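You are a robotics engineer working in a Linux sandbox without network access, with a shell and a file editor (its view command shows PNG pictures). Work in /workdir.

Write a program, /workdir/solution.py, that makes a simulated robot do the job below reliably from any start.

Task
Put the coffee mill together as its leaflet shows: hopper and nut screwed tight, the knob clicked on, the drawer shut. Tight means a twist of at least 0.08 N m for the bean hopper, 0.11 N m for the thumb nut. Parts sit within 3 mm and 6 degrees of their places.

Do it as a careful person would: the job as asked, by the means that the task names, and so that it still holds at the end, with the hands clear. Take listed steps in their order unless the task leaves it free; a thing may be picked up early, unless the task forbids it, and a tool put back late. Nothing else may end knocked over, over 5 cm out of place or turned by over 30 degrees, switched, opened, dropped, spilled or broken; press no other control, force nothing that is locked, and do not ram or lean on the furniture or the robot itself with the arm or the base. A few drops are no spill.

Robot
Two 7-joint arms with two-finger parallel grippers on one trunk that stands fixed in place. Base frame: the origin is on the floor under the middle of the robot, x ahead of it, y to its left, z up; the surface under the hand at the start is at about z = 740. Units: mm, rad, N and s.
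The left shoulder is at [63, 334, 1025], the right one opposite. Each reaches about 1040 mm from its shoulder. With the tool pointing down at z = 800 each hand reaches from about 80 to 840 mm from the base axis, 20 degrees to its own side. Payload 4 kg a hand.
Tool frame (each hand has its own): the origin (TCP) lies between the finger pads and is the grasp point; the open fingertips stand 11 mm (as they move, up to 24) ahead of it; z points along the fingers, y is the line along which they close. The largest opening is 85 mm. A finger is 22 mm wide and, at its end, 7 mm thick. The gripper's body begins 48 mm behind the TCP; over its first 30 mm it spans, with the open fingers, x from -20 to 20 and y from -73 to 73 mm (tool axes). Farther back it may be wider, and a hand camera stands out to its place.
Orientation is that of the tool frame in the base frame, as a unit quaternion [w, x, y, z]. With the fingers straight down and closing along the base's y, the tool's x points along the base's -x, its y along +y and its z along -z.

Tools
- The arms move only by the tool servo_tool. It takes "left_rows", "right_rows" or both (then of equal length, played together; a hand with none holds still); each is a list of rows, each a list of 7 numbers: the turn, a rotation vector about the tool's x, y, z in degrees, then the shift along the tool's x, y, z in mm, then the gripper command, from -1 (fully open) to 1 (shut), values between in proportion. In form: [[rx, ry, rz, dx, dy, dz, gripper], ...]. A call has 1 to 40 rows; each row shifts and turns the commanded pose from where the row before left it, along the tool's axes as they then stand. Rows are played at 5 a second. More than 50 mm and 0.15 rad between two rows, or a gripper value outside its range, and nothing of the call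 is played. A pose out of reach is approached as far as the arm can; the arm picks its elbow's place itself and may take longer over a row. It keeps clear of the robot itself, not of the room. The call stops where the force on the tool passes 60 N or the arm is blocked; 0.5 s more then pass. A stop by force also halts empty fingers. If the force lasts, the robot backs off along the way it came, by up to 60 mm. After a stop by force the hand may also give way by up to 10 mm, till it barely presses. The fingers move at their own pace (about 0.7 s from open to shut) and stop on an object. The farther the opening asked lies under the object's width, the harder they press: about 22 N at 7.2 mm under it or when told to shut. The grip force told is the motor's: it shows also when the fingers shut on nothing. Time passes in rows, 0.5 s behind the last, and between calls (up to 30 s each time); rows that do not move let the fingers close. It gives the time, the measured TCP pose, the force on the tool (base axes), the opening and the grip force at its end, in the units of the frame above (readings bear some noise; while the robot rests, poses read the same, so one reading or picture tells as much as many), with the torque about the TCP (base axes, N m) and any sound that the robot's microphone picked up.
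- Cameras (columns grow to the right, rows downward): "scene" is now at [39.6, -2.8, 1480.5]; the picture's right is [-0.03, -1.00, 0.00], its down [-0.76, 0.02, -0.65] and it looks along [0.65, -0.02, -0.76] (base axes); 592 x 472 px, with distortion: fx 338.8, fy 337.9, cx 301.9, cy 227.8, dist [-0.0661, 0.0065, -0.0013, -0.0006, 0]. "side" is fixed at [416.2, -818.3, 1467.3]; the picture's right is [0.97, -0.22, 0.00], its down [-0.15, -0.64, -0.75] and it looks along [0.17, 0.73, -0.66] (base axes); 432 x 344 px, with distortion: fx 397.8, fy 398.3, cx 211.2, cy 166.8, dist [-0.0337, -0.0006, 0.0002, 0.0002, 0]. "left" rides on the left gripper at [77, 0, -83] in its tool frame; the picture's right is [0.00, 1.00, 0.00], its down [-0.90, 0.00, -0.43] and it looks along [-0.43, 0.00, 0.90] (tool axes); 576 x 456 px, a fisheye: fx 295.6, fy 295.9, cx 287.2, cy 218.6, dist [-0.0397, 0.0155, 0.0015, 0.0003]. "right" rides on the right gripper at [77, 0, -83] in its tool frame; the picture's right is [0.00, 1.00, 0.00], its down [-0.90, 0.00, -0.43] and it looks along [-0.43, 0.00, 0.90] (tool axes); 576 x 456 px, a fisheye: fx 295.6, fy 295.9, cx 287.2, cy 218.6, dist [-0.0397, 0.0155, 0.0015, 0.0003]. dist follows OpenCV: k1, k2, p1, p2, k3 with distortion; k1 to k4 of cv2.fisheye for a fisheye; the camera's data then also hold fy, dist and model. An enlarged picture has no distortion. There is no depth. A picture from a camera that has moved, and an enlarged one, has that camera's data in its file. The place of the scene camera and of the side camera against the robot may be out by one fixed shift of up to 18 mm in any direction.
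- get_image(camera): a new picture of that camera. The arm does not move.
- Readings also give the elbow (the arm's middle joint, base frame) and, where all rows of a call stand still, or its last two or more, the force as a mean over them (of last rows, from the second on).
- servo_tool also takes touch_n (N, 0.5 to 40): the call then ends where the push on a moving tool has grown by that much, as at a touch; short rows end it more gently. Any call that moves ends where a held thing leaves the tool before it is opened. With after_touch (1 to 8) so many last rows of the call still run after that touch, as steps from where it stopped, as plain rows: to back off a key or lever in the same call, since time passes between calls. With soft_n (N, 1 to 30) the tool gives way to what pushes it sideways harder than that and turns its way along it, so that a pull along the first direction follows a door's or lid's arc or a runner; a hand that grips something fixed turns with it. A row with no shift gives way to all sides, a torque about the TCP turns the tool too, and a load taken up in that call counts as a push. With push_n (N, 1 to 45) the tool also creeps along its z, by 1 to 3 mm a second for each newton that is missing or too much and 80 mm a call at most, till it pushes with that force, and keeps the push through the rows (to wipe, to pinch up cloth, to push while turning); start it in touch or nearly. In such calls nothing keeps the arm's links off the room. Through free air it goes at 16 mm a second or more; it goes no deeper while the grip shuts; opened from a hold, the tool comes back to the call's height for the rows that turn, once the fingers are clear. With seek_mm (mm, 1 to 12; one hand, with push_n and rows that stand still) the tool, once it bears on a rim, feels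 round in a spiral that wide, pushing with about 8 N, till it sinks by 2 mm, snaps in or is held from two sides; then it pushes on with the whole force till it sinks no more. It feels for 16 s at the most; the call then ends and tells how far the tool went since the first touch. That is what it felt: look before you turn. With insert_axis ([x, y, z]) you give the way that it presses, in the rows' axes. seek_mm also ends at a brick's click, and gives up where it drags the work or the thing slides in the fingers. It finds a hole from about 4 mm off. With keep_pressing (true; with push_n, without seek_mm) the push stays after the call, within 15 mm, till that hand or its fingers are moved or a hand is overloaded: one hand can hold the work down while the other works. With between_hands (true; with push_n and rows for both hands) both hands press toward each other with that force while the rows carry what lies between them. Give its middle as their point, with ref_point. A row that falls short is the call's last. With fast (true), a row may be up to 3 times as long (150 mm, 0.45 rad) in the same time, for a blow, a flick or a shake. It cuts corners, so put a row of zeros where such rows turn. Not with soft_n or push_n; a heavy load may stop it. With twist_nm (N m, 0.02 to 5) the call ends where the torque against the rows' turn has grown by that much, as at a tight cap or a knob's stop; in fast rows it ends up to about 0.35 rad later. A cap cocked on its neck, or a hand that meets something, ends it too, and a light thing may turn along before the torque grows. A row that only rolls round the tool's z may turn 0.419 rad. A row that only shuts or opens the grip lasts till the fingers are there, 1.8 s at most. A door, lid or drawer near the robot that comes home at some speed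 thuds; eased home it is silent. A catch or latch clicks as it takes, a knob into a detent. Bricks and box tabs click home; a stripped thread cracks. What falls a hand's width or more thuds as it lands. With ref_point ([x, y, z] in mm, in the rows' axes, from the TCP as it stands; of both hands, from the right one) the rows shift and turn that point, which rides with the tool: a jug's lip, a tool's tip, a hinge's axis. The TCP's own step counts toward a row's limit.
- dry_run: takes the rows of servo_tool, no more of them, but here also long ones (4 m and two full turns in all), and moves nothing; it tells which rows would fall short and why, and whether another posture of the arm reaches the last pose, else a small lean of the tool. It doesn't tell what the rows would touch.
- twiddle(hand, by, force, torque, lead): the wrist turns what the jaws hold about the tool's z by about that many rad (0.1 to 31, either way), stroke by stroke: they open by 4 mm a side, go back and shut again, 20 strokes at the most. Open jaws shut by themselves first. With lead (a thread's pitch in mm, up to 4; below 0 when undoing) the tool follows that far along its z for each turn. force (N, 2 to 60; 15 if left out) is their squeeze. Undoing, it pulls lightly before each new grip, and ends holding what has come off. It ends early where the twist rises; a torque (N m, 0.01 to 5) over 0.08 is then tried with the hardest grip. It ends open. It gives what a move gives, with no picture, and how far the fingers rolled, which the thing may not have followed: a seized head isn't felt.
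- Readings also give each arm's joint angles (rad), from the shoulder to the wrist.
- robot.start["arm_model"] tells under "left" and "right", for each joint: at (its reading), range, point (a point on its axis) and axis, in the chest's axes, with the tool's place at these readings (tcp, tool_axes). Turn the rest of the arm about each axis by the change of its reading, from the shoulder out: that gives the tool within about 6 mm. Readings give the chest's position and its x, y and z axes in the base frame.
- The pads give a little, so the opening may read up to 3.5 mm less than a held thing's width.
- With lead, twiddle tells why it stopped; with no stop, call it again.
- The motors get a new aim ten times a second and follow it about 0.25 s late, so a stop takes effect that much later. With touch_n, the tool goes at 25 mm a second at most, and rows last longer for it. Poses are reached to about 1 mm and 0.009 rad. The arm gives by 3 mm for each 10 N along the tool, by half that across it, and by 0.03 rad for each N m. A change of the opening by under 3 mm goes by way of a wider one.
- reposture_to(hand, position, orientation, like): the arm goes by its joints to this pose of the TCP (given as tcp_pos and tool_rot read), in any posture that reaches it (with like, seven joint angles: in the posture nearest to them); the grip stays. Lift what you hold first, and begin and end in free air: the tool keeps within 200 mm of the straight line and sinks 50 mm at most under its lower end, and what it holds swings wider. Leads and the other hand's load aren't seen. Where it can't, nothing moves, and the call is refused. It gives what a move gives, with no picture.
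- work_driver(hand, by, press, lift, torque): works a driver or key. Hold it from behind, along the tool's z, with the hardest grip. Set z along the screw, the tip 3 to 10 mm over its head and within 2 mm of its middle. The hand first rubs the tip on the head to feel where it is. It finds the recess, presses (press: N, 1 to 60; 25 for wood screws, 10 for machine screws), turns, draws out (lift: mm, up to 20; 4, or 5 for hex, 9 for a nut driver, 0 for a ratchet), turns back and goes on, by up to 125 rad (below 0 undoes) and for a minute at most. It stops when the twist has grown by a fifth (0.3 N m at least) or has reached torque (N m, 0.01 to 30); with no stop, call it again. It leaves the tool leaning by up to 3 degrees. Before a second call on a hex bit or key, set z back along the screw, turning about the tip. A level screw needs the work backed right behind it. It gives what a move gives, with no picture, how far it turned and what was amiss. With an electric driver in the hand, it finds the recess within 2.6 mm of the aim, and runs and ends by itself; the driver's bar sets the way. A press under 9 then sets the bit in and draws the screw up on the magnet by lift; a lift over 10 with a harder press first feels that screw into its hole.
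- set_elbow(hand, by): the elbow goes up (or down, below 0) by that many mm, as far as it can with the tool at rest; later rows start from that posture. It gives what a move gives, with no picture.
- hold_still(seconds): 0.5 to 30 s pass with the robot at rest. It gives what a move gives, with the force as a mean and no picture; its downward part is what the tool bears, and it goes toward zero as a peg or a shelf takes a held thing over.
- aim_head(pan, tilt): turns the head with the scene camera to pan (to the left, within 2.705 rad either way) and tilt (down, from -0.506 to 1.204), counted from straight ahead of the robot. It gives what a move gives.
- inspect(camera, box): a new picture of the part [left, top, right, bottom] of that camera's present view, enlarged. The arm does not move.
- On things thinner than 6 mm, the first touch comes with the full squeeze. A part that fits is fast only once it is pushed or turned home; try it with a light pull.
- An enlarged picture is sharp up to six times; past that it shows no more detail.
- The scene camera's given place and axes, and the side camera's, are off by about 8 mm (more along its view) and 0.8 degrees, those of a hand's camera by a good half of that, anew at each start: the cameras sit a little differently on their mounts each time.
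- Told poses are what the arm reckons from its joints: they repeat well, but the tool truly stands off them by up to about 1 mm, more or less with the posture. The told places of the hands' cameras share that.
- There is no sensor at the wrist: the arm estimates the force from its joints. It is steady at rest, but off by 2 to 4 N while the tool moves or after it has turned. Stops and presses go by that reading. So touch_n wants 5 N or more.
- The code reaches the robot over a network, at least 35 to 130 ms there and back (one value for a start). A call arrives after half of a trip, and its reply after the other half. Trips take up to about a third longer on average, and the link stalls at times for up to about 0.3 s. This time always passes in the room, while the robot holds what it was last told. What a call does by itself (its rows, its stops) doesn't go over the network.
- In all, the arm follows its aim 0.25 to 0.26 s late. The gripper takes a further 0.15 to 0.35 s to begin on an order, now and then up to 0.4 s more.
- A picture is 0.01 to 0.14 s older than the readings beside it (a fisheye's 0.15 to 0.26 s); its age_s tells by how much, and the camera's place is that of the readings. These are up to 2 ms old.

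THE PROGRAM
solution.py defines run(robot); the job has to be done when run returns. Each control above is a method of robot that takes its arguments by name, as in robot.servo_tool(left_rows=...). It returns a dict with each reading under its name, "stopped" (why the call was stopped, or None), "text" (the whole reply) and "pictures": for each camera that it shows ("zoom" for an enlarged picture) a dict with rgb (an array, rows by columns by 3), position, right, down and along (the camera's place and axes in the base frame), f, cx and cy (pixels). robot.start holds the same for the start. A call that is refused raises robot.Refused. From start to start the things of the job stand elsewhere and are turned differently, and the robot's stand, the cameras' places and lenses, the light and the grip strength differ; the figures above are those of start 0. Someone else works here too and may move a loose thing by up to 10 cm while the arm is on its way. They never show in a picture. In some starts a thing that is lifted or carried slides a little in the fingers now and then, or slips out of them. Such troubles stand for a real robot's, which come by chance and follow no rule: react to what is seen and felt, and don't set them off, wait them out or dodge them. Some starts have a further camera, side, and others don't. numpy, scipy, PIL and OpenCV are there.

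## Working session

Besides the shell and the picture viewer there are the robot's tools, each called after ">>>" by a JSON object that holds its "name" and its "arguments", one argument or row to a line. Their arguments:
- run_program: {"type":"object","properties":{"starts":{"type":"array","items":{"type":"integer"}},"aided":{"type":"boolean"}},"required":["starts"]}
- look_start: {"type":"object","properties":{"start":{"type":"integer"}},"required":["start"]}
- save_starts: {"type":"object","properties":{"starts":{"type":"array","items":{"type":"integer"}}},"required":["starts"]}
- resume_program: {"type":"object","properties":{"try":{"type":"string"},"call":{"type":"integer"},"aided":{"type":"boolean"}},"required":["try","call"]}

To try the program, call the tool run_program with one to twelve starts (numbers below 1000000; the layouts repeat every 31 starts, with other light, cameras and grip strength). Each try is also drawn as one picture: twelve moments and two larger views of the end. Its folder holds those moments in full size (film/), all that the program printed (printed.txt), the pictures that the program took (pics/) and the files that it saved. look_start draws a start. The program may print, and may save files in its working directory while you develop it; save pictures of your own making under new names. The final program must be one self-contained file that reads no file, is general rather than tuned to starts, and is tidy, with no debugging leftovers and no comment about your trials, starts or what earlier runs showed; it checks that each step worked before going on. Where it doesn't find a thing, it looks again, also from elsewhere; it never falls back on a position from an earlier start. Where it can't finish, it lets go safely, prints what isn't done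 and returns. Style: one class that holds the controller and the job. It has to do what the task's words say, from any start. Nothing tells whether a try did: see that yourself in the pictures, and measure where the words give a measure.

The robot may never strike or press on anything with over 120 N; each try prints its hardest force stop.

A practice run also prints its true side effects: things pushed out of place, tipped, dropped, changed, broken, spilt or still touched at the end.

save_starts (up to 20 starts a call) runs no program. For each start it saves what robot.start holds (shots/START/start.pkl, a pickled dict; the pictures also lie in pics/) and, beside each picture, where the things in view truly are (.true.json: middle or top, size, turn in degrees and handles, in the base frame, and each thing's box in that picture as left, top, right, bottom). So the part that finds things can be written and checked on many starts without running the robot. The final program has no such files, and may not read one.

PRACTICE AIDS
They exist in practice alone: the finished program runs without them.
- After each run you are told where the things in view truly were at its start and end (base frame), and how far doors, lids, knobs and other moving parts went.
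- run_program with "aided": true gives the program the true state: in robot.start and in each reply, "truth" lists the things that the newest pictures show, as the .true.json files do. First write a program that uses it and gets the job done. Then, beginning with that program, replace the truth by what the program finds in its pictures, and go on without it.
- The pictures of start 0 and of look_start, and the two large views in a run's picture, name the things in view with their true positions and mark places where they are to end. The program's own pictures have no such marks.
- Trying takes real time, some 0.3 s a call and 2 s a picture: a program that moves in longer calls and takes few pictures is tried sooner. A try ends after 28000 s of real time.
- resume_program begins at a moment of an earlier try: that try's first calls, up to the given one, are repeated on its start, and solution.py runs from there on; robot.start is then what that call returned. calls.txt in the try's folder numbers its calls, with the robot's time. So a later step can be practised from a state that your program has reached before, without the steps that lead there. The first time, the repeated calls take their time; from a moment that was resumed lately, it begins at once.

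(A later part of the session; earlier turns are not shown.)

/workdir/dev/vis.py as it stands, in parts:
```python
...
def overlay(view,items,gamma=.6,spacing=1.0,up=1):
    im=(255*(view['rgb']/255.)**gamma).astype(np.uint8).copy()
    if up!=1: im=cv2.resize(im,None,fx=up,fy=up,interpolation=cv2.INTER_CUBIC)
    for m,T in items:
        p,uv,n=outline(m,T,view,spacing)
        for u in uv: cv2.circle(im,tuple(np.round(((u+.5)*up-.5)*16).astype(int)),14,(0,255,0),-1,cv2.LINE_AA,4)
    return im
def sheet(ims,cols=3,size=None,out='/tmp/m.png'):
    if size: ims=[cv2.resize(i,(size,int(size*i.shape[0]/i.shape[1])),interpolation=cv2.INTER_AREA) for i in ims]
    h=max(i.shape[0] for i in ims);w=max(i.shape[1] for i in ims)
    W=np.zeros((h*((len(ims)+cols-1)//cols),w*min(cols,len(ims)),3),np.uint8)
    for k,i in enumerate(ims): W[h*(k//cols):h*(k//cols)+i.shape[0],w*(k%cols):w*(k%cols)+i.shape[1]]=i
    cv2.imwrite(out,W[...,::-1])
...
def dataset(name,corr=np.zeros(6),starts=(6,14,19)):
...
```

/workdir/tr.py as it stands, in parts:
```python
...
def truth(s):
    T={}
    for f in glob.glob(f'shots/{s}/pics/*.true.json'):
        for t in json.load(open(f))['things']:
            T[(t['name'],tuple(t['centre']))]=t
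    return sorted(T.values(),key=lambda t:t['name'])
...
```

```bash
cd /workdir; cat src/c_arm.py src/e_ctl.py; cat dev/build.sh; cat dev/e4.py
```

```text
# ---------------------------------------------------------------- the arms

HANDS = ('left', 'right')
SIDE = {'left': 1, 'right': -1}
OTHER = {'left': 'right', 'right': 'left'}
SHOULDER = {hand: np.array([60.0, 330.0 * SIDE[hand], 1025.0]) for hand in HANDS}
UPPER_ARM, FOREARM, WRIST_TO_TCP = 420.9, 314.4, 309.4
SIDE_ROOM = {'left': 470.0, 'right': 650.0}
WIDEST = 85.0
MOST_CALLS = 2500
CAMERA_AXES = np.c_[[0, 1, 0], [-0.90283, 0, -0.43], [-0.43, 0, 0.90283]]
TOLD_MOUNT = {'left': pose((76.8, -0.1, -84.2), CAMERA_AXES), 'right': pose((76.8, -0.1, -82.9), CAMERA_AXES)}


def posture(hand, T):
    """With the elbow up: how much room (about mm) the arm has at this tool pose, and its last joint's angle."""
    wrist = T[:3, 3] - WRIST_TO_TCP * T[:3, 2]
    span = np.linalg.norm(wrist - SHOULDER[hand])
    way = (wrist - SHOULDER[hand]) / span
    up = unit(Z - way[2] * way)
    along = min((UPPER_ARM ** 2 - FOREARM ** 2 + span ** 2) / (2 * span), UPPER_ARM - 1)
    rise = np.sqrt(UPPER_ARM ** 2 - along ** 2)
    forearm = unit((span - along) * way - rise * up)
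    bend = angle_between(forearm, T[:3, 2])
    hinge = np.cross(forearm, T[:3, 2])
    roll = -SIDE[hand] * np.degrees(np.arctan2(hinge @ T[:3, 0], -hinge @ T[:3, 1]))
    elbow_out = SIDE[hand] * (SHOULDER[hand] + along * way + rise * up)[1] + rise * np.sin(np.radians(0.18 * roll))
    room = min(728 - span, span - 290, 3 * (114 - bend), 3 * (bend - 20), 2 * (150 - abs(roll)),
               SIDE_ROOM[hand] - max(elbow_out, wrist[1] * SIDE[hand]), 200 + wrist[1] * SIDE[hand], wrist[0] - 170)
    return room, roll


def fingertip(opening):
    """How far the fingertips stand ahead of the TCP."""
    return np.interp(opening, [0, 20, 40, 60, 85], [24.3, 23.6, 21.6, 18.2, 11.2])


def hand_points(opening):
    """Points on the outside of the gripper, its camera and the wrist, in the tool frame."""
    tip, half = fingertip(opening), opening / 2
    slabs = [(11, half, half + 7.5, tip), (11, half, half + 7.5, tip - 10), (11, half, half + 12, tip - 20),
             (11, half, half + 15, tip - 32), (19, half * 0.8, half + 21, tip - 44), (20, 0, 62 + half / 4, -50),
             (20, 0, 62 + half / 4, -65), (20, 0, 62 + half / 4, -80)]
    points = [(x, side * y, z) for wide, near, far, z in slabs for x in (-wide, 0, wide) for side in (-1, 1)
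              for y in np.linspace(near, far, 2 + int((far - near) / 15))]
    points += [(r * np.cos(t), r * np.sin(t), z) for r, z in ((38, -80), (40, -110), (47, -145), (47, -190), (47, -250))
               for t in np.radians(np.arange(0, 360, 30))]
    points += [(x, y, z) for x, z in ((45, -85), (62, -86), (78, -78), (94, -70), (106, -98), (80, -150), (80, -190))
               for y in (-22, 0, 22)]
    return np.array(points)


def box_distance(points, T, low, high):
    q = apply(inv(T), points)
    beyond = np.maximum(low - q, q - high)
    return np.linalg.norm(np.maximum(beyond, 0), axis=-1) + np.minimum(beyond.max(-1), 0)


def glide(hand, start, goal, step, turn_step=7.5):
    """Poses on the straight way from start to goal, rolling the way round that the last joint allows."""
    tip = swing(start[:3, 2], goal[:3, 2])
    lean = rotvec(tip)
    roll = rotvec(inv(tip @ start) @ goal)[2]

    def at(share, roll):
        rotation = turn(lean + 1e-12, share * np.linalg.norm(lean)) @ start @ turn(Z, share * roll)
        return pose(start[:3, 3] + share * (goal[:3, 3] - start[:3, 3]), rotation[:3, :3])

    angles = np.unwrap([posture(hand, at(share, roll))[1] for share in np.linspace(0, 1, 9)], period=360)
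    if abs(angles[-1]) > 185:
        roll -= 360 * np.sign(roll) if abs(roll) > 60 else 0
    distance, bend = np.linalg.norm(goal[:3, 3] - start[:3, 3]), np.linalg.norm(lean)
    count = int(np.ceil(max(distance / step, np.hypot(bend, roll) / turn_step, 1)))
    return [at((i + 1) / count, roll) for i in range(count)]


class CoffeeMillJob:
    """The two-arm controller and the job of putting the coffee mill together."""

    def __init__(self, robot):
        self.robot = robot
        self.now = dict(robot.start)
        self.asked = {hand: WIDEST for hand in HANDS}
        self.mount = dict(TOLD_MOUNT)
        self.held = {hand: None for hand in HANDS}
        self.places = {}
        self.fixtures = []
        self.calls = 0

    # ------------------------------------------------------------ readings and plain moves

    def call(self, tool, **arguments):
        self.calls += 1
        if self.calls > MOST_CALLS:
            raise TimeoutError('the job takes too many steps')
        reply = getattr(self.robot, tool)(**arguments)
        self.now.update(reply)
        return reply

    def tcp(self, hand):
        w, x, y, z = self.now[hand + '_tool_rot']
        return pose(self.now[hand + '_tcp_pos'], Rotation.from_quat([x, y, z, w]).as_matrix())

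    def opening(self, hand):
        return self.now[hand + '_opening']

    def force(self, hand):
        return np.array(self.now[hand + '_wrist_force'], float)

    def rows(self, hand, poses, rest=0):
        grip = float(np.clip(1 - 2 * self.asked[hand] / WIDEST, -1, 1))
        steps = [inv(a) @ b for a, b in zip([self.tcp(hand), *poses], poses)] + [np.eye(4)] * rest
        return [[*map(float, rotvec(step)), *map(float, step[:3, 3]), grip] for step in steps]

    def play(self, hand, poses, rest=0, **options):
        """Takes the tool through these poses, then stands for `rest` rows. Ends early where the arm does."""
        for first in range(0, max(len(poses), 1), 32):
            part, last = poses[first:first + 32], first + 32 >= len(poses)
            reply = self.call('servo_tool', **{hand + '_rows': self.rows(hand, part, rest * last)}, **options)
            if reply['stopped'] or last or not self.is_at(hand, part[-1], 5, 1.0):
                return reply

    def is_at(self, hand, T, mm=4.0, degrees=2.0):
        miss = inv(T) @ self.tcp(hand)
        return np.linalg.norm(miss[:3, 3]) < mm and np.linalg.norm(rotvec(miss)) < degrees

    def move(self, hand, goal, step=35.0, rest=0, **options):
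        return self.play(hand, glide(hand, self.tcp(hand), goal, step), rest, **options)

    def set_opening(self, hand, width):
        self.asked[hand] = float(np.clip(width, 0, WIDEST))
        return self.play(hand, [], rest=1)

    # ------------------------------------------------------------ finding a way

    def obstacles(self, skip=()):
        parts = [(T, *BOUNDS[name]) for name, T in self.places.items() if name not in skip]
        return parts + self.fixtures

    def body(self, hand, opening=None):
        """Points on the hand and on what it holds, in the tool frame."""
        points = hand_points(self.opening(hand) if opening is None else opening)
        if self.held[hand]:
            name, grip = self.held[hand]
            points = np.vstack([points, apply(grip, SKIN[name])])
        return points

    def clearance(self, hand, poses, points, skip=()):
        """The least gap between these tool points, at these poses, and the table, the things and the other hand."""
        points = np.vstack([apply(T, points) for T in poses])
        gaps = [box_distance(points, *obstacle).min() for obstacle in self.obstacles(skip)]
        other = box_distance(points, self.tcp(OTHER[hand]), np.array([-50, -80, -350]), np.array([105, 80, -45]))
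        return min(points[:, 2].min() - TABLE, other.min() - 15, *gaps)

    def within_reach(self, hand, T, height):
        """T raised to a height and drawn toward the shoulder as far as the arm needs."""
        T = shift(z=max(0.0, height - T[2, 3])) @ T
        inward = unit((SHOULDER[hand] - T[:3, 3]) * [1, 1, 0])
        return max((pose(d * inward) @ T for d in range(0, 200, 20)), key=lambda P: min(posture(hand, P)[0], 5))

    def route(self, hand, goal, step=40.0):
        """The lowest way to the goal that keeps clear of everything, else the clearest."""
        start, points = self.tcp(hand), self.body(hand)
        wanted = min(25.0, *(self.clearance(hand, [T], points) - 1 for T in (start, goal)))
        needed = min(0.0, *(posture(hand, T)[0] for T in (start, goal))) - 5
        neutral = tool_pose((start[:3, 3] + goal[:3, 3]) / 2, 180)
        best, best_merit = None, -np.inf
        for by_way_of in ([], [neutral]):
            for height in (0, 860, 900, 940, 980, 1020, 1060, 1100):
                stops = [start, *(self.within_reach(hand, T, height) for T in (start, *by_way_of, goal)), goal]
                legs = [(a, b) for a, b in zip(stops, stops[1:]) if not np.allclose(a, b)] or [(start, goal)]
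                fine = [T for a, b in legs for T in glide(hand, a, b, 15.0)]
                merit = (min(self.clearance(hand, fine, points) - wanted, 0)
                         + 0.3 * min(min(posture(hand, T)[0] for T in fine[::2]) - needed, 0))
                if merit > best_merit:
                    best, best_merit = legs, merit
                if merit >= 0:
                    break
            if best_merit >= 0:
                break
        return [T for a, b in best for T in glide(hand, a, b, step)]

    def travel(self, hand, goal, rest=0):
        for _ in range(2):
            self.play(hand, self.route(hand, goal), rest)
            way = unit(apply(self.tcp(hand), -WRIST_TO_TCP * Z) - SHOULDER[hand])
            elbow = np.array(self.now[hand + '_elbow']) - SHOULDER[hand]
            if angle_between(np.cross(way, elbow), np.cross(way, Z)) > 35:
                self.call('set_elbow', hand=hand, by=300)
            if self.is_at(hand, goal):
                return True
        return False

    def home(self, hand):
        return tool_pose((330, 300 * SIDE[hand], 1040), 180)

    def unwind(self, hand):
        """Brings the wrist to the middle of its range and the elbow up."""
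        self.move(hand, pose(self.home(hand)[:3, 3] + [70, -40 * SIDE[hand], 30], self.tcp(hand)[:3, :3]))
        for _ in range(2):
            roll = -SIDE[hand] * np.degrees(self.now[hand + '_joint angles'][6])
            count = int(abs(roll) / 20) + 1
            self.play(hand, [self.tcp(hand) @ turn(Z, roll * (i + 1) / count) for i in range(count)])
            self.call('set_elbow', hand=hand, by=300)
        self.move(hand, self.home(hand))

    # ------------------------------------------------------------ pictures

    def look(self, hand, points, margin=1.1):
        """An enlarged picture from the hand's camera that holds these points, with the camera's true pose."""
        q = apply(inv(self.tcp(hand) @ self.mount[hand]), points)
        lens = self.robot.start['pictures'][hand]
        off_axis = np.arctan2(np.hypot(q[:, 0], q[:, 1]), q[:, 2])[:, None]
        uv = unit(q[:, :2]) * off_axis * (1 + lens['dist'][0] * off_axis ** 2) * lens['f'] + [lens['cx'], lens['cy']]
        size = np.array(lens['rgb'].shape[1::-1])
        half = np.clip(np.ptp(uv, axis=0).max() * margin / 2, 48, 170)
        middle = np.clip((uv.min(0) + uv.max(0)) / 2, half + 1, size - half - 1)
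        picture = self.call('inspect', camera=hand, box=[int(v) for v in (*(middle - half), *(middle + half))])
        picture = picture['pictures']['zoom']
        axes = Rotation.from_matrix(np.c_[picture['right'], picture['down'], picture['along']]).as_matrix()
        tool = pose(picture['position'], axes) @ inv(TOLD_MOUNT[hand])
        return dict(rgb=picture['rgb'], f=picture['f'], centre=np.array([picture['cx'], picture['cy']]), cache={},
                    tool=tool, eye=tool @ self.mount[hand], screens=[])

    def aimed(self, hand, orientation, target, distance, above=8.0):
        """The tool pose of this orientation that has the target at a distance, some degrees above the picture's middle."""
        sight = apply(self.mount[hand] @ turn(X, above), distance * Z)
        return pose(target - orientation[:3, :3] @ sight, orientation[:3, :3])
#!/bin/bash
# usage: build.sh <watchdog seconds> <dev file>...   (dev build with a hard real-time watchdog)
cd /workdir; w=$1; shift
cat src/[a-z]_*.py "$@" > solution.py
cat >> solution.py <<F

_run = run
def run(robot):
    import threading, os, sys
    def bark():
        print('WATCHDOG', flush=True); os._exit(3)
    t = threading.Timer($w, bark); t.daemon = True; t.start()
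    try: _run(robot)
    finally: t.cancel()
F
python3 -c "import ast;ast.parse(open('solution.py').read())" && ! grep -n '^ *while ' solution.py; date
import pickle
TABLE=740.
BOUNDS={};SKIN={};MOST_CALLS=330
def run(robot):
    j=CoffeeMillJob(robot);log=[];out=open('out.txt','w',buffering=1)
    TR={}
    for k,t in enumerate(robot.start['truth']):
        n=t['name']+(str(k) if 'board' in t['name'] else '');TR[n]=t
        s=np.array(t['size'])/2+(8 if t['tilt'] else 0);BOUNDS[n]=(-s,s);j.places[n]=pose(t['centre'])@turn(Z,t['yaw'])
    j.fixtures.append((pose(np.array(TR['grind setter']['centre'])+[246,-6,112]),-np.array([96,210,133]),np.array([96,210,133])))
    for h in HANDS: j.unwind(h);print(h,j.now[h+'_joint angles'],j.now[h+'_elbow'],file=out)
    def rec(h,tag,v):
        v=dict(v);log.append(dict(h=h,tag=tag,v=v,op=j.opening(h),tcp=j.tcp(h),q=j.now[h+'_joint angles']))
    for h in HANDS:
        j.play(h,[],3)
        for w in (85,50,20,0):
            j.set_opening(h,w);j.play(h,[],3);T=j.tcp(h)
            print('opening',w,j.opening(h),file=out)
            for sd in ((-1,1) if w>30 else (0,)):
                rec(h,'finger',j.look(h,apply(T,[(x,sd*(w/2+4)+y,z) for x in(-11,11) for y in(-12,12) for z in (fingertip(w)+4,fingertip(w)-42)])))
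        j.set_opening(h,85)
        for n,t in TR.items():
            if 'board' in n or 'leaf' in n: continue
            c=np.array(t['centre'])
            if n!='mill case' and (c[1]>0)!=(h=='left'): continue
            r=np.linalg.norm(t['size'])/2
            for az,el in [(180,85),(180,55),(90,70),(100,40),(55,30),(-55,30),(-100,40),(-90,70)]:
                for dist in (150+r*1.5,200+r*1.5,260+r*1.5):
                    cands=[tool_pose((0,0,0),az,90-el-25.5+8,az),tool_pose((0,0,0),az+180,90-el+25.5-8,az)]
                    ok=[G for G in (j.aimed(h,O,c,dist) for O in cands) if posture(h,G)[0]>0 and j.clearance(h,[G],j.body(h))>20]
                    if ok: break
                if not ok: continue
                g=j.travel(h,ok[0],rest=3)
                q=np.degrees(j.now[h+'_joint angles']);print(h,n,az,el,g,np.round(posture(h,ok[0])),np.round(q),j.now[h+'_elbow'],j.now['stopped'],np.round((inv(ok[0])@j.tcp(h))[:3,3],1),file=out)
                rec(h,n,j.look(h,c+r*np.r_[np.eye(3),-np.eye(3)],1.05))
        j.travel(h,j.home(h))
        pickle.dump(dict(log=log,truth=TR),open('log.pkl','wb'))
    pickle.dump(dict(log=log,truth=TR),open('log.pkl','wb'))
```

```bash
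cd /workdir; cat dev/vis.py dev/dims.py; cat tr.py
```

```text
import sys,pickle,glob,json,time
exec(open('/workdir/src/a_geom.py').read())
np.set_printoptions(precision=2,suppress=True,linewidth=170)
def camT(p): 
    R=np.c_[p['right'],p['down'],p['along']];u,_,vt=np.linalg.svd(R);return pose(p['position'],u@vt)
def mkview(p,D=np.eye(4)): return dict(rgb=p['rgb'],eye=camT(p)@D,f=p['f'],centre=np.array([p['cx'],p['cy']]),cache={},screens=[])
def overlay(view,items,gamma=.6,spacing=1.0,up=1):
    im=(255*(view['rgb']/255.)**gamma).astype(np.uint8).copy()
    if up!=1: im=cv2.resize(im,None,fx=up,fy=up,interpolation=cv2.INTER_CUBIC)
    for m,T in items:
        p,uv,n=outline(m,T,view,spacing)
        for u in uv: cv2.circle(im,tuple(np.round(((u+.5)*up-.5)*16).astype(int)),14,(0,255,0),-1,cv2.LINE_AA,4)
    return im
def sheet(ims,cols=3,size=None,out='/tmp/m.png'):
    if size: ims=[cv2.resize(i,(size,int(size*i.shape[0]/i.shape[1])),interpolation=cv2.INTER_AREA) for i in ims]
    h=max(i.shape[0] for i in ims);w=max(i.shape[1] for i in ims)
    W=np.zeros((h*((len(ims)+cols-1)//cols),w*min(cols,len(ims)),3),np.uint8)
    for k,i in enumerate(ims): W[h*(k//cols):h*(k//cols)+i.shape[0],w*(k%cols):w*(k%cols)+i.shape[1]]=i
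    cv2.imwrite(out,W[...,::-1])
def gfit(build,x0,sig,reaches=(3,2,1.3,.8,.5,.35,.3),spacing=1.5,verbose=False):
    """general fit: build(x)-> list of (model,T,view); x dict or array"""
    x=np.array(x0,float);x0=x.copy();sig=np.array(sig,float)
    for reach in reaches:
        base=build(x);S=[]
        for m,T,v in base:
            eye=apply(inv(T),v['eye'][:3,3]);p,t=edges(m,eye,spacing);idx=np.flatnonzero(unhidden(m,p,eye))
            pw=apply(T,p[idx]);uv=pixels(v,pw);ok=(uv>4).all(1)&(uv<np.array(v['rgb'].shape[1::-1])-5).all(1)
            for o,pl in v['screens']: ok&=unhidden(o,apply(inv(pl),pw),apply(inv(pl),v['eye'][:3,3]))
            idx=idx[ok];pw=pw[ok];uv=uv[ok];al=unit(pixels(v,pw+.1*t[idx]@T[:3,:3].T)-uv);n=np.c_[-al[:,1],al[:,0]]
            off,pl,sc=edge_offsets(v,pw,uv,n,reach);S.append((idx,uv,n,off,pl,sc,len(p)))
        J=[]
        for i in range(len(x)):
            col=None
            for eps in(1e-4,-1e-4):
                y=x.copy();y[i]+=eps;c=[]
                for (m,T,v),(idx,uv,n,off,pl,sc,N) in zip(build(y),S):
                    p,t=edges(m,apply(inv(T),v['eye'][:3,3]),spacing)
                    if len(p)!=N: c=None;break
                    c.append(((pixels(v,apply(T,p[idx]))-uv)*n).sum(1)/sc/eps)
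                if c is not None: col=np.concatenate(c);break
            J.append(col)
        J=np.array(J).T;off=np.concatenate([s[3] for s in S]);pl=np.concatenate([s[4] for s in S]);miss=off
        for _ in range(8):
            w=pl/(1+(miss/(.6*reach))**2)**2/reach**2*.3
            H=J.T*w@J+np.diag(sig**-2.);st=np.linalg.solve(H,J.T*w@off-(x-x0)/sig**2);miss=off-J@st
        x=x+st
        share=np.mean(pl*np.exp(-.5*(miss/(.7*reach))**2))
        if verbose: print(reach,round(share,3),x)
    return x,np.sqrt(np.diag(np.linalg.inv(H))),share
NOM=pose([76.8,-.1,-83],np.c_[[0,1,0],[-.90283,0,-.43],[-.43,0,.90283]])
TOLD={'left':shift(0,0,-1.2)@NOM,'right':shift(0,0,.1)@NOM}
exec(open('/workdir/src/c_arm.py').read())
from functools import lru_cache
def dataset(name,corr=np.zeros(6),starts=(6,14,19)):
    cal=pickle.load(open('/workdir/dev/ba.pkl','rb'));out=[]
    for s in starts:
        D=pickle.load(open(f'/workdir/runs/008_start{s}/log.pkl','rb'))
        for h in HANDS:
            M=nudged(nudged(TOLD_MOUNT[h],cal[s,h]),corr)
            V=[dict(e['v'],eye=e['v']['tool']@M,mount=M) for e in D['log'] if e['h']==h and e['tag']==name]
            if V: out.append((s,h,D['truth'][name],V))
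    return out
def rect(view,T,us,vs,res=8,gamma=.6,gridmm=5):
    "picture mapped on the xy plane of T"
    u=np.arange(us[0],us[1],1/res);v=np.arange(vs[1],vs[0],-1/res);P=np.dstack([*np.meshgrid(u,v),np.zeros((len(v),len(u)))])
    im=sample(view['rgb'],pixels(view,apply(T,P)));im=(255*(im/255.)**gamma).astype(np.uint8).copy()
    for a in range(int(np.ceil(us[0]/gridmm))*gridmm,int(us[1]),gridmm):
        for b in range(int(np.ceil(vs[0]/gridmm))*gridmm,int(vs[1]),gridmm):
            p=(int((a-us[0])*res),int((vs[1]-b)*res));cv2.circle(im,p,1,(255,0,0) if a and b else (0,255,255),-1)
        if a%(2*gridmm)==0: cv2.putText(im,str(a),(int((a-us[0])*res)-6,im.shape[0]-4),0,.35,(255,255,0))
    for b in range(int(np.ceil(vs[0]/gridmm/2))*gridmm*2,int(vs[1]),2*gridmm): cv2.putText(im,str(b),(0,int((vs[1]-b)*res)+4),0,.35,(255,255,0))
    return im
def sideplane(view,T):
    e=apply(inv(T),view['eye'][:3,3]);return T@turn(Z,heading(e)+90)@turn(X,90)
exec(open('/workdir/dev/vis.py').read())
corr=pickle.load(open('dev/corr.pkl','rb'));ims=[]
def ring(ro,ri,c,c2,h): return [lathe([(ri+c2,0),(ro-c,0),(ro,c),(ro,h-c),(ro-c,h),(ri+c2,h),(ri,h-c2),(ri,c2)])]
def bush(rf,rs,rb,z1,h,c): return [lathe([(rb+c,0),(rs-c,0),(rs,c),(rs,z1),(rf,z1),(rf,h),(rb,h),(rb,c)])]
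def nut(r,z1,rt,h): return [lathe([(0,12),(3,12),(3,0),(r,0),(r,z1),(rt,h),(0,h)])]
def knob(rs,z1,rh,z2,z3,rt,h): return [lathe([(0,19),(3.7,19),(3.7,0),(rs,0),(rs,z1),(rh,z2),(rh,z3),(rt,h),(0,h)])]
def setter(r0,r1,da,h,s,s2):
    P=[(r*np.cos(np.radians(a+d)),r*np.sin(np.radians(a+d))) for a in range(0,360,30) for r,d in((r0,0),(r1,15-da),(r1,15+da))]
    return [prism(P,0,h),box((-s,s),(-s,s),(0,h),cut=True),box((-s2,s2),(-s2,s2),(h-.01,h),cut=True)]
def hopper(rn,z1,ro,z2,ri,rh,h,rb,zh,w,zb,rf,zf):
    return [lathe([(27.3,0),(rn,0),(rn,z1),(ro,z2),(ri,z2),(rn-3,zf),(rf,zf),(rf,12),(27.3,12)]),lathe([(rb,zh),(rh,zh),(rh,h),(rb,h)]),box((14,42),(-w,w),(zb-7,zb)),box((-42,-14),(-w,w),(zb-7,zb))]
def spindle(r0,z0,r1,z1,rs,z2,s,z3,rt,h):
    return [lathe([(0,0),(r0,0),(r0,z0),(r1,z1),(rs,z1),(rs,z2),(0,z2)]),box((-s,s),(-s,s),(z2,z3)),lathe([(0,z3),(rt,z3),(rt,h-1),(rt-1,h),(0,h)])]
def crank(r,h,w,ha,r2,h2,rp,hp,L,s):
    return [rod(r,0,h),box((-s,s),(-s,s),(0,h),cut=True),box((10,70),(-w,w),(0,ha)),rod(r2,0,h2,shift(L)),lathe([(0,h2),(rp,h2),(rp,hp-.8),(rp-.8,hp),(0,hp)],shift(L))]
def drawer(w,yb,h,t,fw,y0,y1,fh,zk,rk,yk0,yk1):
    return [box((-w,w),(y1,yb),(0,h)),box((-w+t,w-t),(y1,yb-t),(5,h),cut=True),box((-fw,fw),(y0,y1),(0,fh)),
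            lathe([(0,-y0),(4,-y0),(4,yk0-2),(rk,yk0),(rk,yk1),(6,62),(0,62)],shift(z=zk)@turn(X,90))]
P={'burr ring':(ring,[19.7,13.3,1,1,24],12),'bearing bush':(bush,[12.7,7.8,5.3,12.5,23,1],11.5),'thumb nut':(nut,[12.8,16,9.7,19],9.5),
'crank knob':(knob,[12,19,16,26,33,9,40],20),'grind setter':(setter,[16,19,3,10,4,5],5),'bean hopper':(hopper,[31.5,22,45,56,41.5,14.3,67,8,49,4.5,57,22,22],33.5),
'burr spindle':(spindle,[13,6,6,30,5,83,3.8,109,3,120],60),'crank':(crank,[12,15,7,8,12,8,3.5,26,80,4],13),'grounds drawer':(drawer,[41,62,44,5,48,-40,-32,52,26,9,52,59],26)}
for n in sys.argv[1:] or P:
    fn,d0,hc=P[n];fn=lru_cache(None)(fn);S=[d for d in dataset(n,corr) if d[2]['tilt'] in(0,180)];k=len(d0)
    def build(x):
        o=[]
        for i,(s,h,t,V) in enumerate(S):
            p=x[k+3+4*i:k+7+4*i];T=shift(*(t['centre']+p[:3]))@turn(Z,t['yaw']+p[3])@turn(X,t['tilt'])@shift(-40*(n=='crank'),0,-hc)
            o+=[(fn(*x[:k]),T,dict(v,eye=v['tool']@nudged(v['mount'],np.r_[x[k:k+3],0,0,0]))) for v in V[:7]]
        return o
    big=n in('bean hopper','grounds drawer')
    x,sd,sh=gfit(build,d0+[0]*(3+4*len(S)),[2 if big else 1]*k+[.5,.2,1]+[1,1,.5,.7]*len(S),reaches=(2,2,1.3,1,.7,.5,.35,.3)if big else(1.5,1,.7,.5,.35,.25,.2),spacing=3 if big else 1.3)
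    print(n,round(sh,2),'dims',x[:k],'cam',x[k:k+3],'\n    sd',sd[:k+3],'\n    poses',x[k+3:].reshape(-1,4).round(1).tolist())
    B=build(x);ims+=[overlay(v,[(m,T)],spacing=2 if big else .8) for m,T,v in (B[0],B[3])]
sheet(ims,5,380)
import json,glob,sys
def truth(s):
    T={}
    for f in glob.glob(f'shots/{s}/pics/*.true.json'):
        for t in json.load(open(f))['things']:
            T[(t['name'],tuple(t['centre']))]=t
    return sorted(T.values(),key=lambda t:t['name'])
if __name__=='__main__':
  for s in sys.argv[1:]:
    print('start',s)
    for t in truth(s): print('  ',t['name'],t['centre'],t['size'],t['yaw'],t['tilt'],t['foot_top_z'],{k:v for k,v in t.items() if k not in('name','centre','size','yaw','tilt','foot_top_z','box')} or '')
```

View /workdir/start0/pics/000_scene.png

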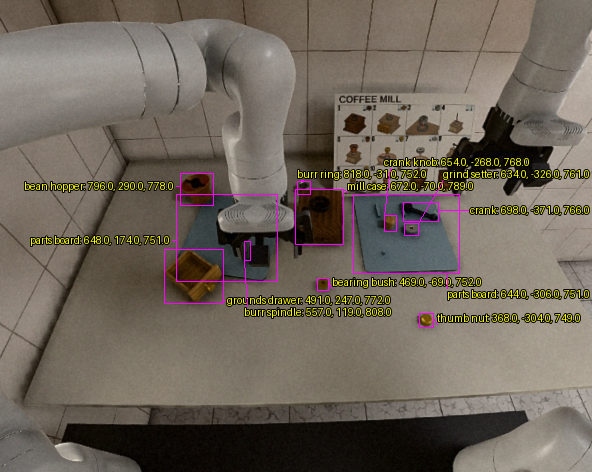

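```bash
cd /workdir; python3 tr.py 0 1 2 3 | cut -c1-200; ls start0 start0/pics pics | head -40; python3 -c "
import pickle
d=pickle.load(open('shots/0/start.pkl','rb'));print(d.keys());print(d['text'][:1500])
c=pickle.load(open('dev/ba.pkl','rb'));print(c)"; sed -n 1,60p dev/ba.py
```

```text
start 0
   bean hopper [796.0, 290.0, 778.0] [90.0, 90.0, 67.0] 60.0 9 [738.0, 818.0] 
   bearing bush [469.0, -69.0, 752.0] [25.0, 25.0, 23.0] -161.0 0 [740.0, 763.0] 
   burr ring [818.0, -31.0, 752.0] [39.0, 39.0, 24.0] 158.0 0 [740.0, 764.0] 
   burr spindle [557.0, 119.0, 808.0] [26.0, 26.0, 120.0] -100.0 0 [748.0, 868.0] 
   crank [698.0, -371.0, 766.0] [104.0, 24.0, 26.0] -116.0 6 [748.0, 785.0] 
   crank knob [654.0, -268.0, 768.0] [32.0, 32.0, 40.0] 8.0 0 [748.0, 788.0] 
   grind setter [634.0, -326.0, 761.0] [38.0, 38.0, 10.0] -90.0 0 [756.0, 766.0] 
   grounds drawer [491.0, 247.0, 772.0] [96.0, 124.0, 52.0] -37.0 5 [739.0, 804.0] 
   mill case [672.0, -70.0, 789.0] [132.0, 132.0, 98.0] 176.0 0 [740.0, 838.0] 
   parts board [644.0, -306.0, 751.0] [250.0, 280.0, 22.0] -90.0 0 [740.0, 762.0] 
   parts board [648.0, 174.0, 751.0] [250.0, 280.0, 22.0] -100.0 0 [740.0, 762.0] 
   thumb nut [368.0, -304.0, 749.0] [26.0, 26.0, 19.0] -176.0 0 [740.0, 759.0] 
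start 1
   bean hopper [799.0, 315.0, 778.0] [90.0, 90.0, 67.0] -139.0 10 [735.0, 821.0] 
   bearing bush [676.0, -335.0, 760.0] [25.0, 25.0, 23.0] -169.0 0 [748.0, 771.0] 
   burr ring [534.0, 262.0, 760.0] [39.0, 39.0, 24.0] 157.0 0 [748.0, 772.0] 
   burr spindle [534.0, 199.0, 808.0] [26.0, 26.0, 120.0] -106.0 0 [748.0, 868.0] 
   crank [532.0, -62.0, 753.0] [104.0, 24.0, 26.0] -83.0 0 [740.0, 766.0] 
   crank knob [450.0, -159.0, 760.0] [32.0, 32.0, 40.0] 12.0 0 [740.0, 780.0] 
   grind setter [634.0, -266.0, 761.0] [38.0, 38.0, 10.0] -90.0 0 [756.0, 766.0] 
   grounds drawer [631.0, 394.0, 772.0] [96.0, 124.0, 52.0] -88.0 6 [739.0, 805.0] 
   mill case [648.0, -3.0, 789.0] [132.0, 132.0, 98.0] -92.0 0 [740.0, 838.0] 
   parts board [644.0, -246.0, 751.0] [250.0, 280.0, 22.0] -90.0 0 [740.0, 762.0] 
   parts board [630.0, 244.0, 751.0] [250.0, 280.0, 22.0] -106.0 0 [740.0, 762.0] 
   thumb nut [712.0, -121.0, 757.0] [26.0, 26.0, 19.0] -55.0 0 [748.0, 767.0] 
start 2
   bean hopper [699.0, 403.0, 781.0] [90.0, 90.0, 67.0] 3.0 0 [748.0, 815.0] 
   bearing bush [698.0, -111.0, 760.0] [25.0, 25.0, 23.0] -11.0 0 [748.0, 771.0] 
   burr ring [563.0, 222.0, 758.0] [39.0, 39.0, 24.0] 19.0 22 [738.0, 779.0] 
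   burr spindle [632.0, 246.0, 808.0] [26.0, 26.0, 120.0] -94.0 0 [748.0, 868.0] 
   crank [604.0, -280.0, 761.0] [104.0, 24.0, 26.0] -69.0 0 [748.0, 774.0] 
   crank knob [831.0, -213.0, 768.0] [32.0, 32.0, 40.0] 102.0 0 [748.0, 788.0] 
   grind setter [724.0, -177.0, 761.0] [38.0, 38.0, 10.0] -89.0 0 [756.0, 766.0] 
   grounds drawer [747.0, 253.0, 774.0] [96.0, 124.0, 52.0] 174.0 0 [748.0, 800.0] 
   mill case [734.0, 69.0, 789.0] [132.0, 132.0, 98.0] -82.0 0 [740.0, 838.0] 
   parts board [733.0, -157.0, 751.0] [250.0, 280.0, 22.0] -89.0 0 [740.0, 762.0] 
   parts board [717.0, 310.0, 751.0] [250.0, 280.0, 22.0] -94.0 0 [740.0, 762.0] 
   thumb nut [556.0, 76.0, 749.0] [26.0, 26.0, 19.0] -109.0 0 [740.0, 759.0] 
start 3
   bean hopper [667.0, 349.0, 781.0] [90.0, 90.0, 67.0] -158.0 0 [748.0, 815.0] 
   bearing bush [684.0, -200.0, 760.0] [25.0, 25.0, 23.0] 149.0 0 [748.0, 771.0] 
   burr ring [577.0, 223.0, 760.0] [39.0, 39.0, 24.0] 63.0 0 [748.0, 772.0] 
   burr spindle [641.0, 163.0, 808.0] [26.0, 26.0, 120.0] -85.0 0 [748.0, 868.0] 
   crank [586.0, 93.0, 753.0] [104.0, 24.0, 26.0] -179.0 0 [740.0, 766.0] 
   crank knob [659.0, -146.0, 768.0] [32.0, 32.0, 40.0] 74.0 0 [748.0, 788.0] 
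   grind setter [679.0, -265.0, 761.0] [38.0, 38.0, 10.0] -90.0 0 [756.0, 766.0] 
   grounds drawer [764.0, 183.0, 774.0] [96.0, 124.0, 52.0] -85.0 0 [748.0, 800.0] 
   mill case [704.0, -5.0, 789.0] [132.0, 132.0, 98.0] -88.0 0 [740.0, 838.0] 
   parts board [715.0, 240.0, 751.0] [250.0, 280.0, 22.0] -85.0 0 [740.0, 762.0] 
   thumb nut [511.0, -79.0, 749.0] [26.0, 26.0, 19.0] -94.0 0 [740.0, 759.0] 
pics:

start0:
pics

start0/pics:
000_left.json
000_left.png
000_right.json
000_right.png
000_scene.json
000_scene.png
000_side.json
000_side.png
dict_keys(['stopped', 'text', 'clock', 'left_tcp_pos', 'left_tool_rot', 'left_wrist_force', 'left_torque', 'left_opening', 'left_gripper_force', 'left_joint angles', 'left_elbow', 'right_tcp_pos', 'right_tool_rot', 'right_wrist_force', 'right_torque', 'right_opening', 'right_gripper_force', 'right_joint angles', 'right_elbow', 'chest position', 'chest axes', 'head pan, tilt', 'pictures', 'arm_model'])
clock: 0.0
left_tcp_pos: [373.8, 40.5, 1028.5]
left_tool_rot: [0.0, 0.0, 1.0, 0.0]
left_wrist_force: [0.0, 0.0, 0.0]
left_torque: [0.0, 0.0, 0.0]
left_opening: 85.1
left_gripper_force: 0.1
left_joint angles: [0.675, 0.305, -0.091, 1.55, 0.03, 1.286, 2.372]
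left_elbow: [162.1, 255.1, 1426.0]
right_tcp_pos: [438.0, -321.9, 1102.8]
right_tool_rot: [0.0, 0.001, 1.0, -0.001]
right_wrist_force: [0.0, 0.0, 0.0]
right_torque: [0.0, 0.0, 0.0]
right_opening: 85.1
right_gripper_force: 0.1
right_joint angles: [-0.901, 0.517, -1.506, 1.478, 0.517, 1.62, 2.573]
right_elbow: [177.0, -495.4, 1394.1]
chest position: [-0.2, -0.1, 1024.7]
chest axes: [[1.0, 0.0004, 0.0], [-0.0004, 1.0, 0.0], [0.0, 0.0, 1.0]]
head pan, tilt: [-0.028, 0.867]
{(6, 'left'): array([-1.49104946, -3.64861748,  5.89982014, -0.33415013,  0.13922305,
       -0.26147486]), (6, 'right'): array([ 2.13365216, -4.70289358, 11.17229446, -0.25648773,  0.21349926,
        0.1278234 ]), (14, 'left'): array([-3.77074716,  0.8715436 ,  8.60498811, -0.0712678 ,  0.27221626,
        0.2653373 ]), (14, 'right'): array([ 4.29571529, -0.49768281, -5.03383227,  0.43658491,  0.04032366,
       -0.23864716]), (19, 'left'): array([-1.79222007,  4.69614077, 10.22929103, -0.09022545,  0.22101571,
       -0.01958232]), (19, 'right'): array([-1.17483278, -1.98108371,  5.6498189 ,  0.46641457,  0.03518922,
        0.29122966])}
exec(open('/workdir/dev/vis.py').read());exec(open('/workdir/src/c_arm.py').read())
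from scipy.optimize import least_squares
import itertools
sift=cv2.SIFT_create(4000,contrastThreshold=0.012)
res={}
for s in (6,14,19):
  D=pickle.load(open(f'runs/008_start{s}/log.pkl','rb'))
  for h in HANDS:
    V=[e['v'] for e in D['log'] if e['h']==h and e['tag']!='finger']
    F=[]
    for v in V:
        g=cv2.cvtColor(v['rgb'],cv2.COLOR_RGB2GRAY);g=(255*(g/255.)**.6).astype(np.uint8)
        k,d=sift.detectAndCompute(cv2.GaussianBlur(g,(0,0),1),None);F.append((np.array([p.pt for p in k])-.25,d))
    A=[];B=[];IA=[];IB=[]
    for i,j in itertools.combinations(range(len(V)),2):
        if F[i][1] is None or F[j][1] is None or len(F[i][0])<5 or len(F[j][0])<5 or abs(i-j)>8: continue
        m=[a for a,b in cv2.BFMatcher().knnMatch(F[i][1],F[j][1],k=2) if a.distance<.7*b.distance]
        if not m: continue
        a=F[i][0][[x.queryIdx for x in m]];b=F[j][0][[x.trainIdx for x in m]]
        ra,rb=unit(rays(V[i],a)),unit(rays(V[j],b));bl=V[j]['eye'][:3,3]-V[i]['eye'][:3,3];n=np.cross(ra,rb)
        ok=(np.abs(unit(n)@bl)<12)&(np.linalg.norm(n,axis=1)>.2)
        ta=(np.cross(bl,rb)*n).sum(1)/(n*n).sum(1);P=V[i]['eye'][:3,3]+ra*ta[:,None];ok&=(P[:,2]>730)&(P[:,2]<880)
        for p,q in zip(a[ok],b[ok]):
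            A.append(np.r_[(p-V[i]['centre'])/V[i]['f'],1]);B.append(np.r_[(q-V[j]['centre'])/V[j]['f'],1]);IA.append(i);IB.append(j)
    A,B=np.array(A),np.array(B);TT=np.array([v['tool'] for v in V])
    def f(x):
        E=TT@nudged(TOLD_MOUNT[h],x);ra=np.einsum('nij,nj->ni',E[IA,:3,:3],A);rb=np.einsum('nij,nj->ni',E[IB,:3,:3],B)
        return np.r_[(unit(np.cross(ra,rb))*(E[IB,:3,3]-E[IA,:3,3])).sum(1),x/[8,8,8,2,2,2]*.3]
    x=np.zeros(6)
    for sc in(4,2,1,.5): r=least_squares(f,x,loss='cauchy',f_scale=sc);x=r.x
    print(s,h,len(A),x,'inl',(np.abs(r.fun)<.5).mean().round(2),np.sqrt(np.diag(np.linalg.inv(r.jac.T@r.jac)))*.4)
    res[s,h]=x
pickle.dump(res,open('dev/ba.pkl','wb'))
```

```bash
cd /workdir; df -h . | tail -1; ls runs/008_start6 runs/008_start6/pics | head -20; head -5 runs/008_start6/calls.txt | cut -c1-300; cat > /tmp/t.py <<'E'
exec(open('/workdir/dev/vis.py').read())
corr=pickle.load(open('dev/corr.pkl','rb'));ims=[]
for n in('grind setter','burr spindle'):
    for s,h,t,V in dataset(n,corr)[:2]:
        ims+=[overlay(v,[]) for v in (V[1],V[3])]
sheet(ims,4,300)
E
python3 /tmp/t.py; python3 - <<'E'
import sys;sys.path.insert(0,'/workdir')
from tr import truth
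import numpy as np
for s in range(20):
    T=truth(s);B=sorted([t for t in T if 'board' in t['name']],key=lambda t:t['centre'][1])
    o=[]
    for n,b in(('grind setter',B[0]),('burr spindle',B[-1])):
        t=[t for t in T if t['name']==n]
        if not t: continue
        d=np.subtract(t[0]['centre'],b['centre'])[:2];a=np.radians(b['yaw']);o.append((b['centre'][:2],b['yaw'],np.round([d@[np.cos(a),np.sin(a)],d@[-np.sin(a),np.cos(a)]]).tolist()))
    print(s,o)
E
```

```text
/dev/vda        252G  1.9G   80G   3% /
runs/008_start6:
calls.txt
film
film.png
log.pkl
out.txt
pics
printed.txt
solution.py

runs/008_start6/pics:
000_left.json
000_left.png
000_right.json
000_right.png
000_scene.json
000_scene.png
000_side.json
000_side.png
019_zoom.json
1 1.4 s servo_tool
2 4.6 s servo_tool
3 5.5 s set_elbow
4 6.3 s servo_tool
5 7.6 s set_elbow
0 [([644.0, -306.0], -90.0, [20.0, -10.0]), ([648.0, 174.0], -100.0, [70.0, -80.0])]
1 [([644.0, -246.0], -90.0, [20.0, -10.0]), ([630.0, 244.0], -106.0, [70.0, -80.0])]
2 [([733.0, -157.0], -89.0, [20.0, -9.0]), ([717.0, 310.0], -94.0, [70.0, -80.0])]
3 [([715.0, 240.0], -85.0, [500.0, -80.0]), ([715.0, 240.0], -85.0, [70.0, -80.0])]
4 [([639.0, -295.0], -90.0, [20.0, -10.0]), ([668.0, 177.0], -81.0, [69.0, -80.0])]
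5 [([692.0, -344.0], -89.0, [20.0, -9.0]), ([667.0, 109.0], -84.0, [70.0, -80.0])]
6 [([648.0, -300.0], -91.0, [20.0, -10.0]), ([667.0, 185.0], -93.0, [70.0, -79.0])]
7 [([693.0, -201.0], -89.0, [20.0, -9.0]), ([689.0, 255.0], -90.0, [70.0, -80.0])]
8 [([627.0, -288.0], -95.0, [20.0, -9.0]), ([658.0, 167.0], -85.0, [69.0, -80.0])]
9 [([639.0, -245.0], -90.0, [20.0, -10.0]), ([668.0, 239.0], -82.0, [69.0, -80.0])]
10 [([621.0, -191.0], -91.0, [19.0, -10.0]), ([661.0, 283.0], -89.0, [70.0, -80.0])]
11 [([635.0, -203.0], -93.0, [20.0, -9.0]), ([635.0, -203.0], -93.0, [-392.0, -91.0])]
12 [([639.0, -345.0], -90.0, [20.0, -10.0]), ([666.0, 99.0], -86.0, [71.0, -80.0])]
13 [([633.0, -102.0], -94.0, [20.0, -10.0]), ([642.0, 388.0], -89.0, [70.0, -80.0])]
14 [([666.0, -212.0], -87.0, [21.0, -9.0]), ([666.0, -212.0], -87.0, [-400.0, -17.0])]
15 [([672.0, -348.0], -86.0, [20.0, -9.0]), ([680.0, 125.0], -85.0, [71.0, -80.0])]
16 [([657.0, 336.0], -104.0, [489.0, 152.0]), ([657.0, 336.0], -104.0, [69.0, -80.0])]
17 [([639.0, -95.0], -90.0, [20.0, -10.0]), ([661.0, 396.0], -98.0, [71.0, -80.0])]
18 [([689.0, -245.0], -90.0, [20.0, -10.0]), ([689.0, -245.0], -90.0, [-414.0, -81.0])]
19 [([621.0, -147.0], -86.0, [20.0, -9.0]), ([644.0, 332.0], -79.0, [71.0, -80.0])]
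```

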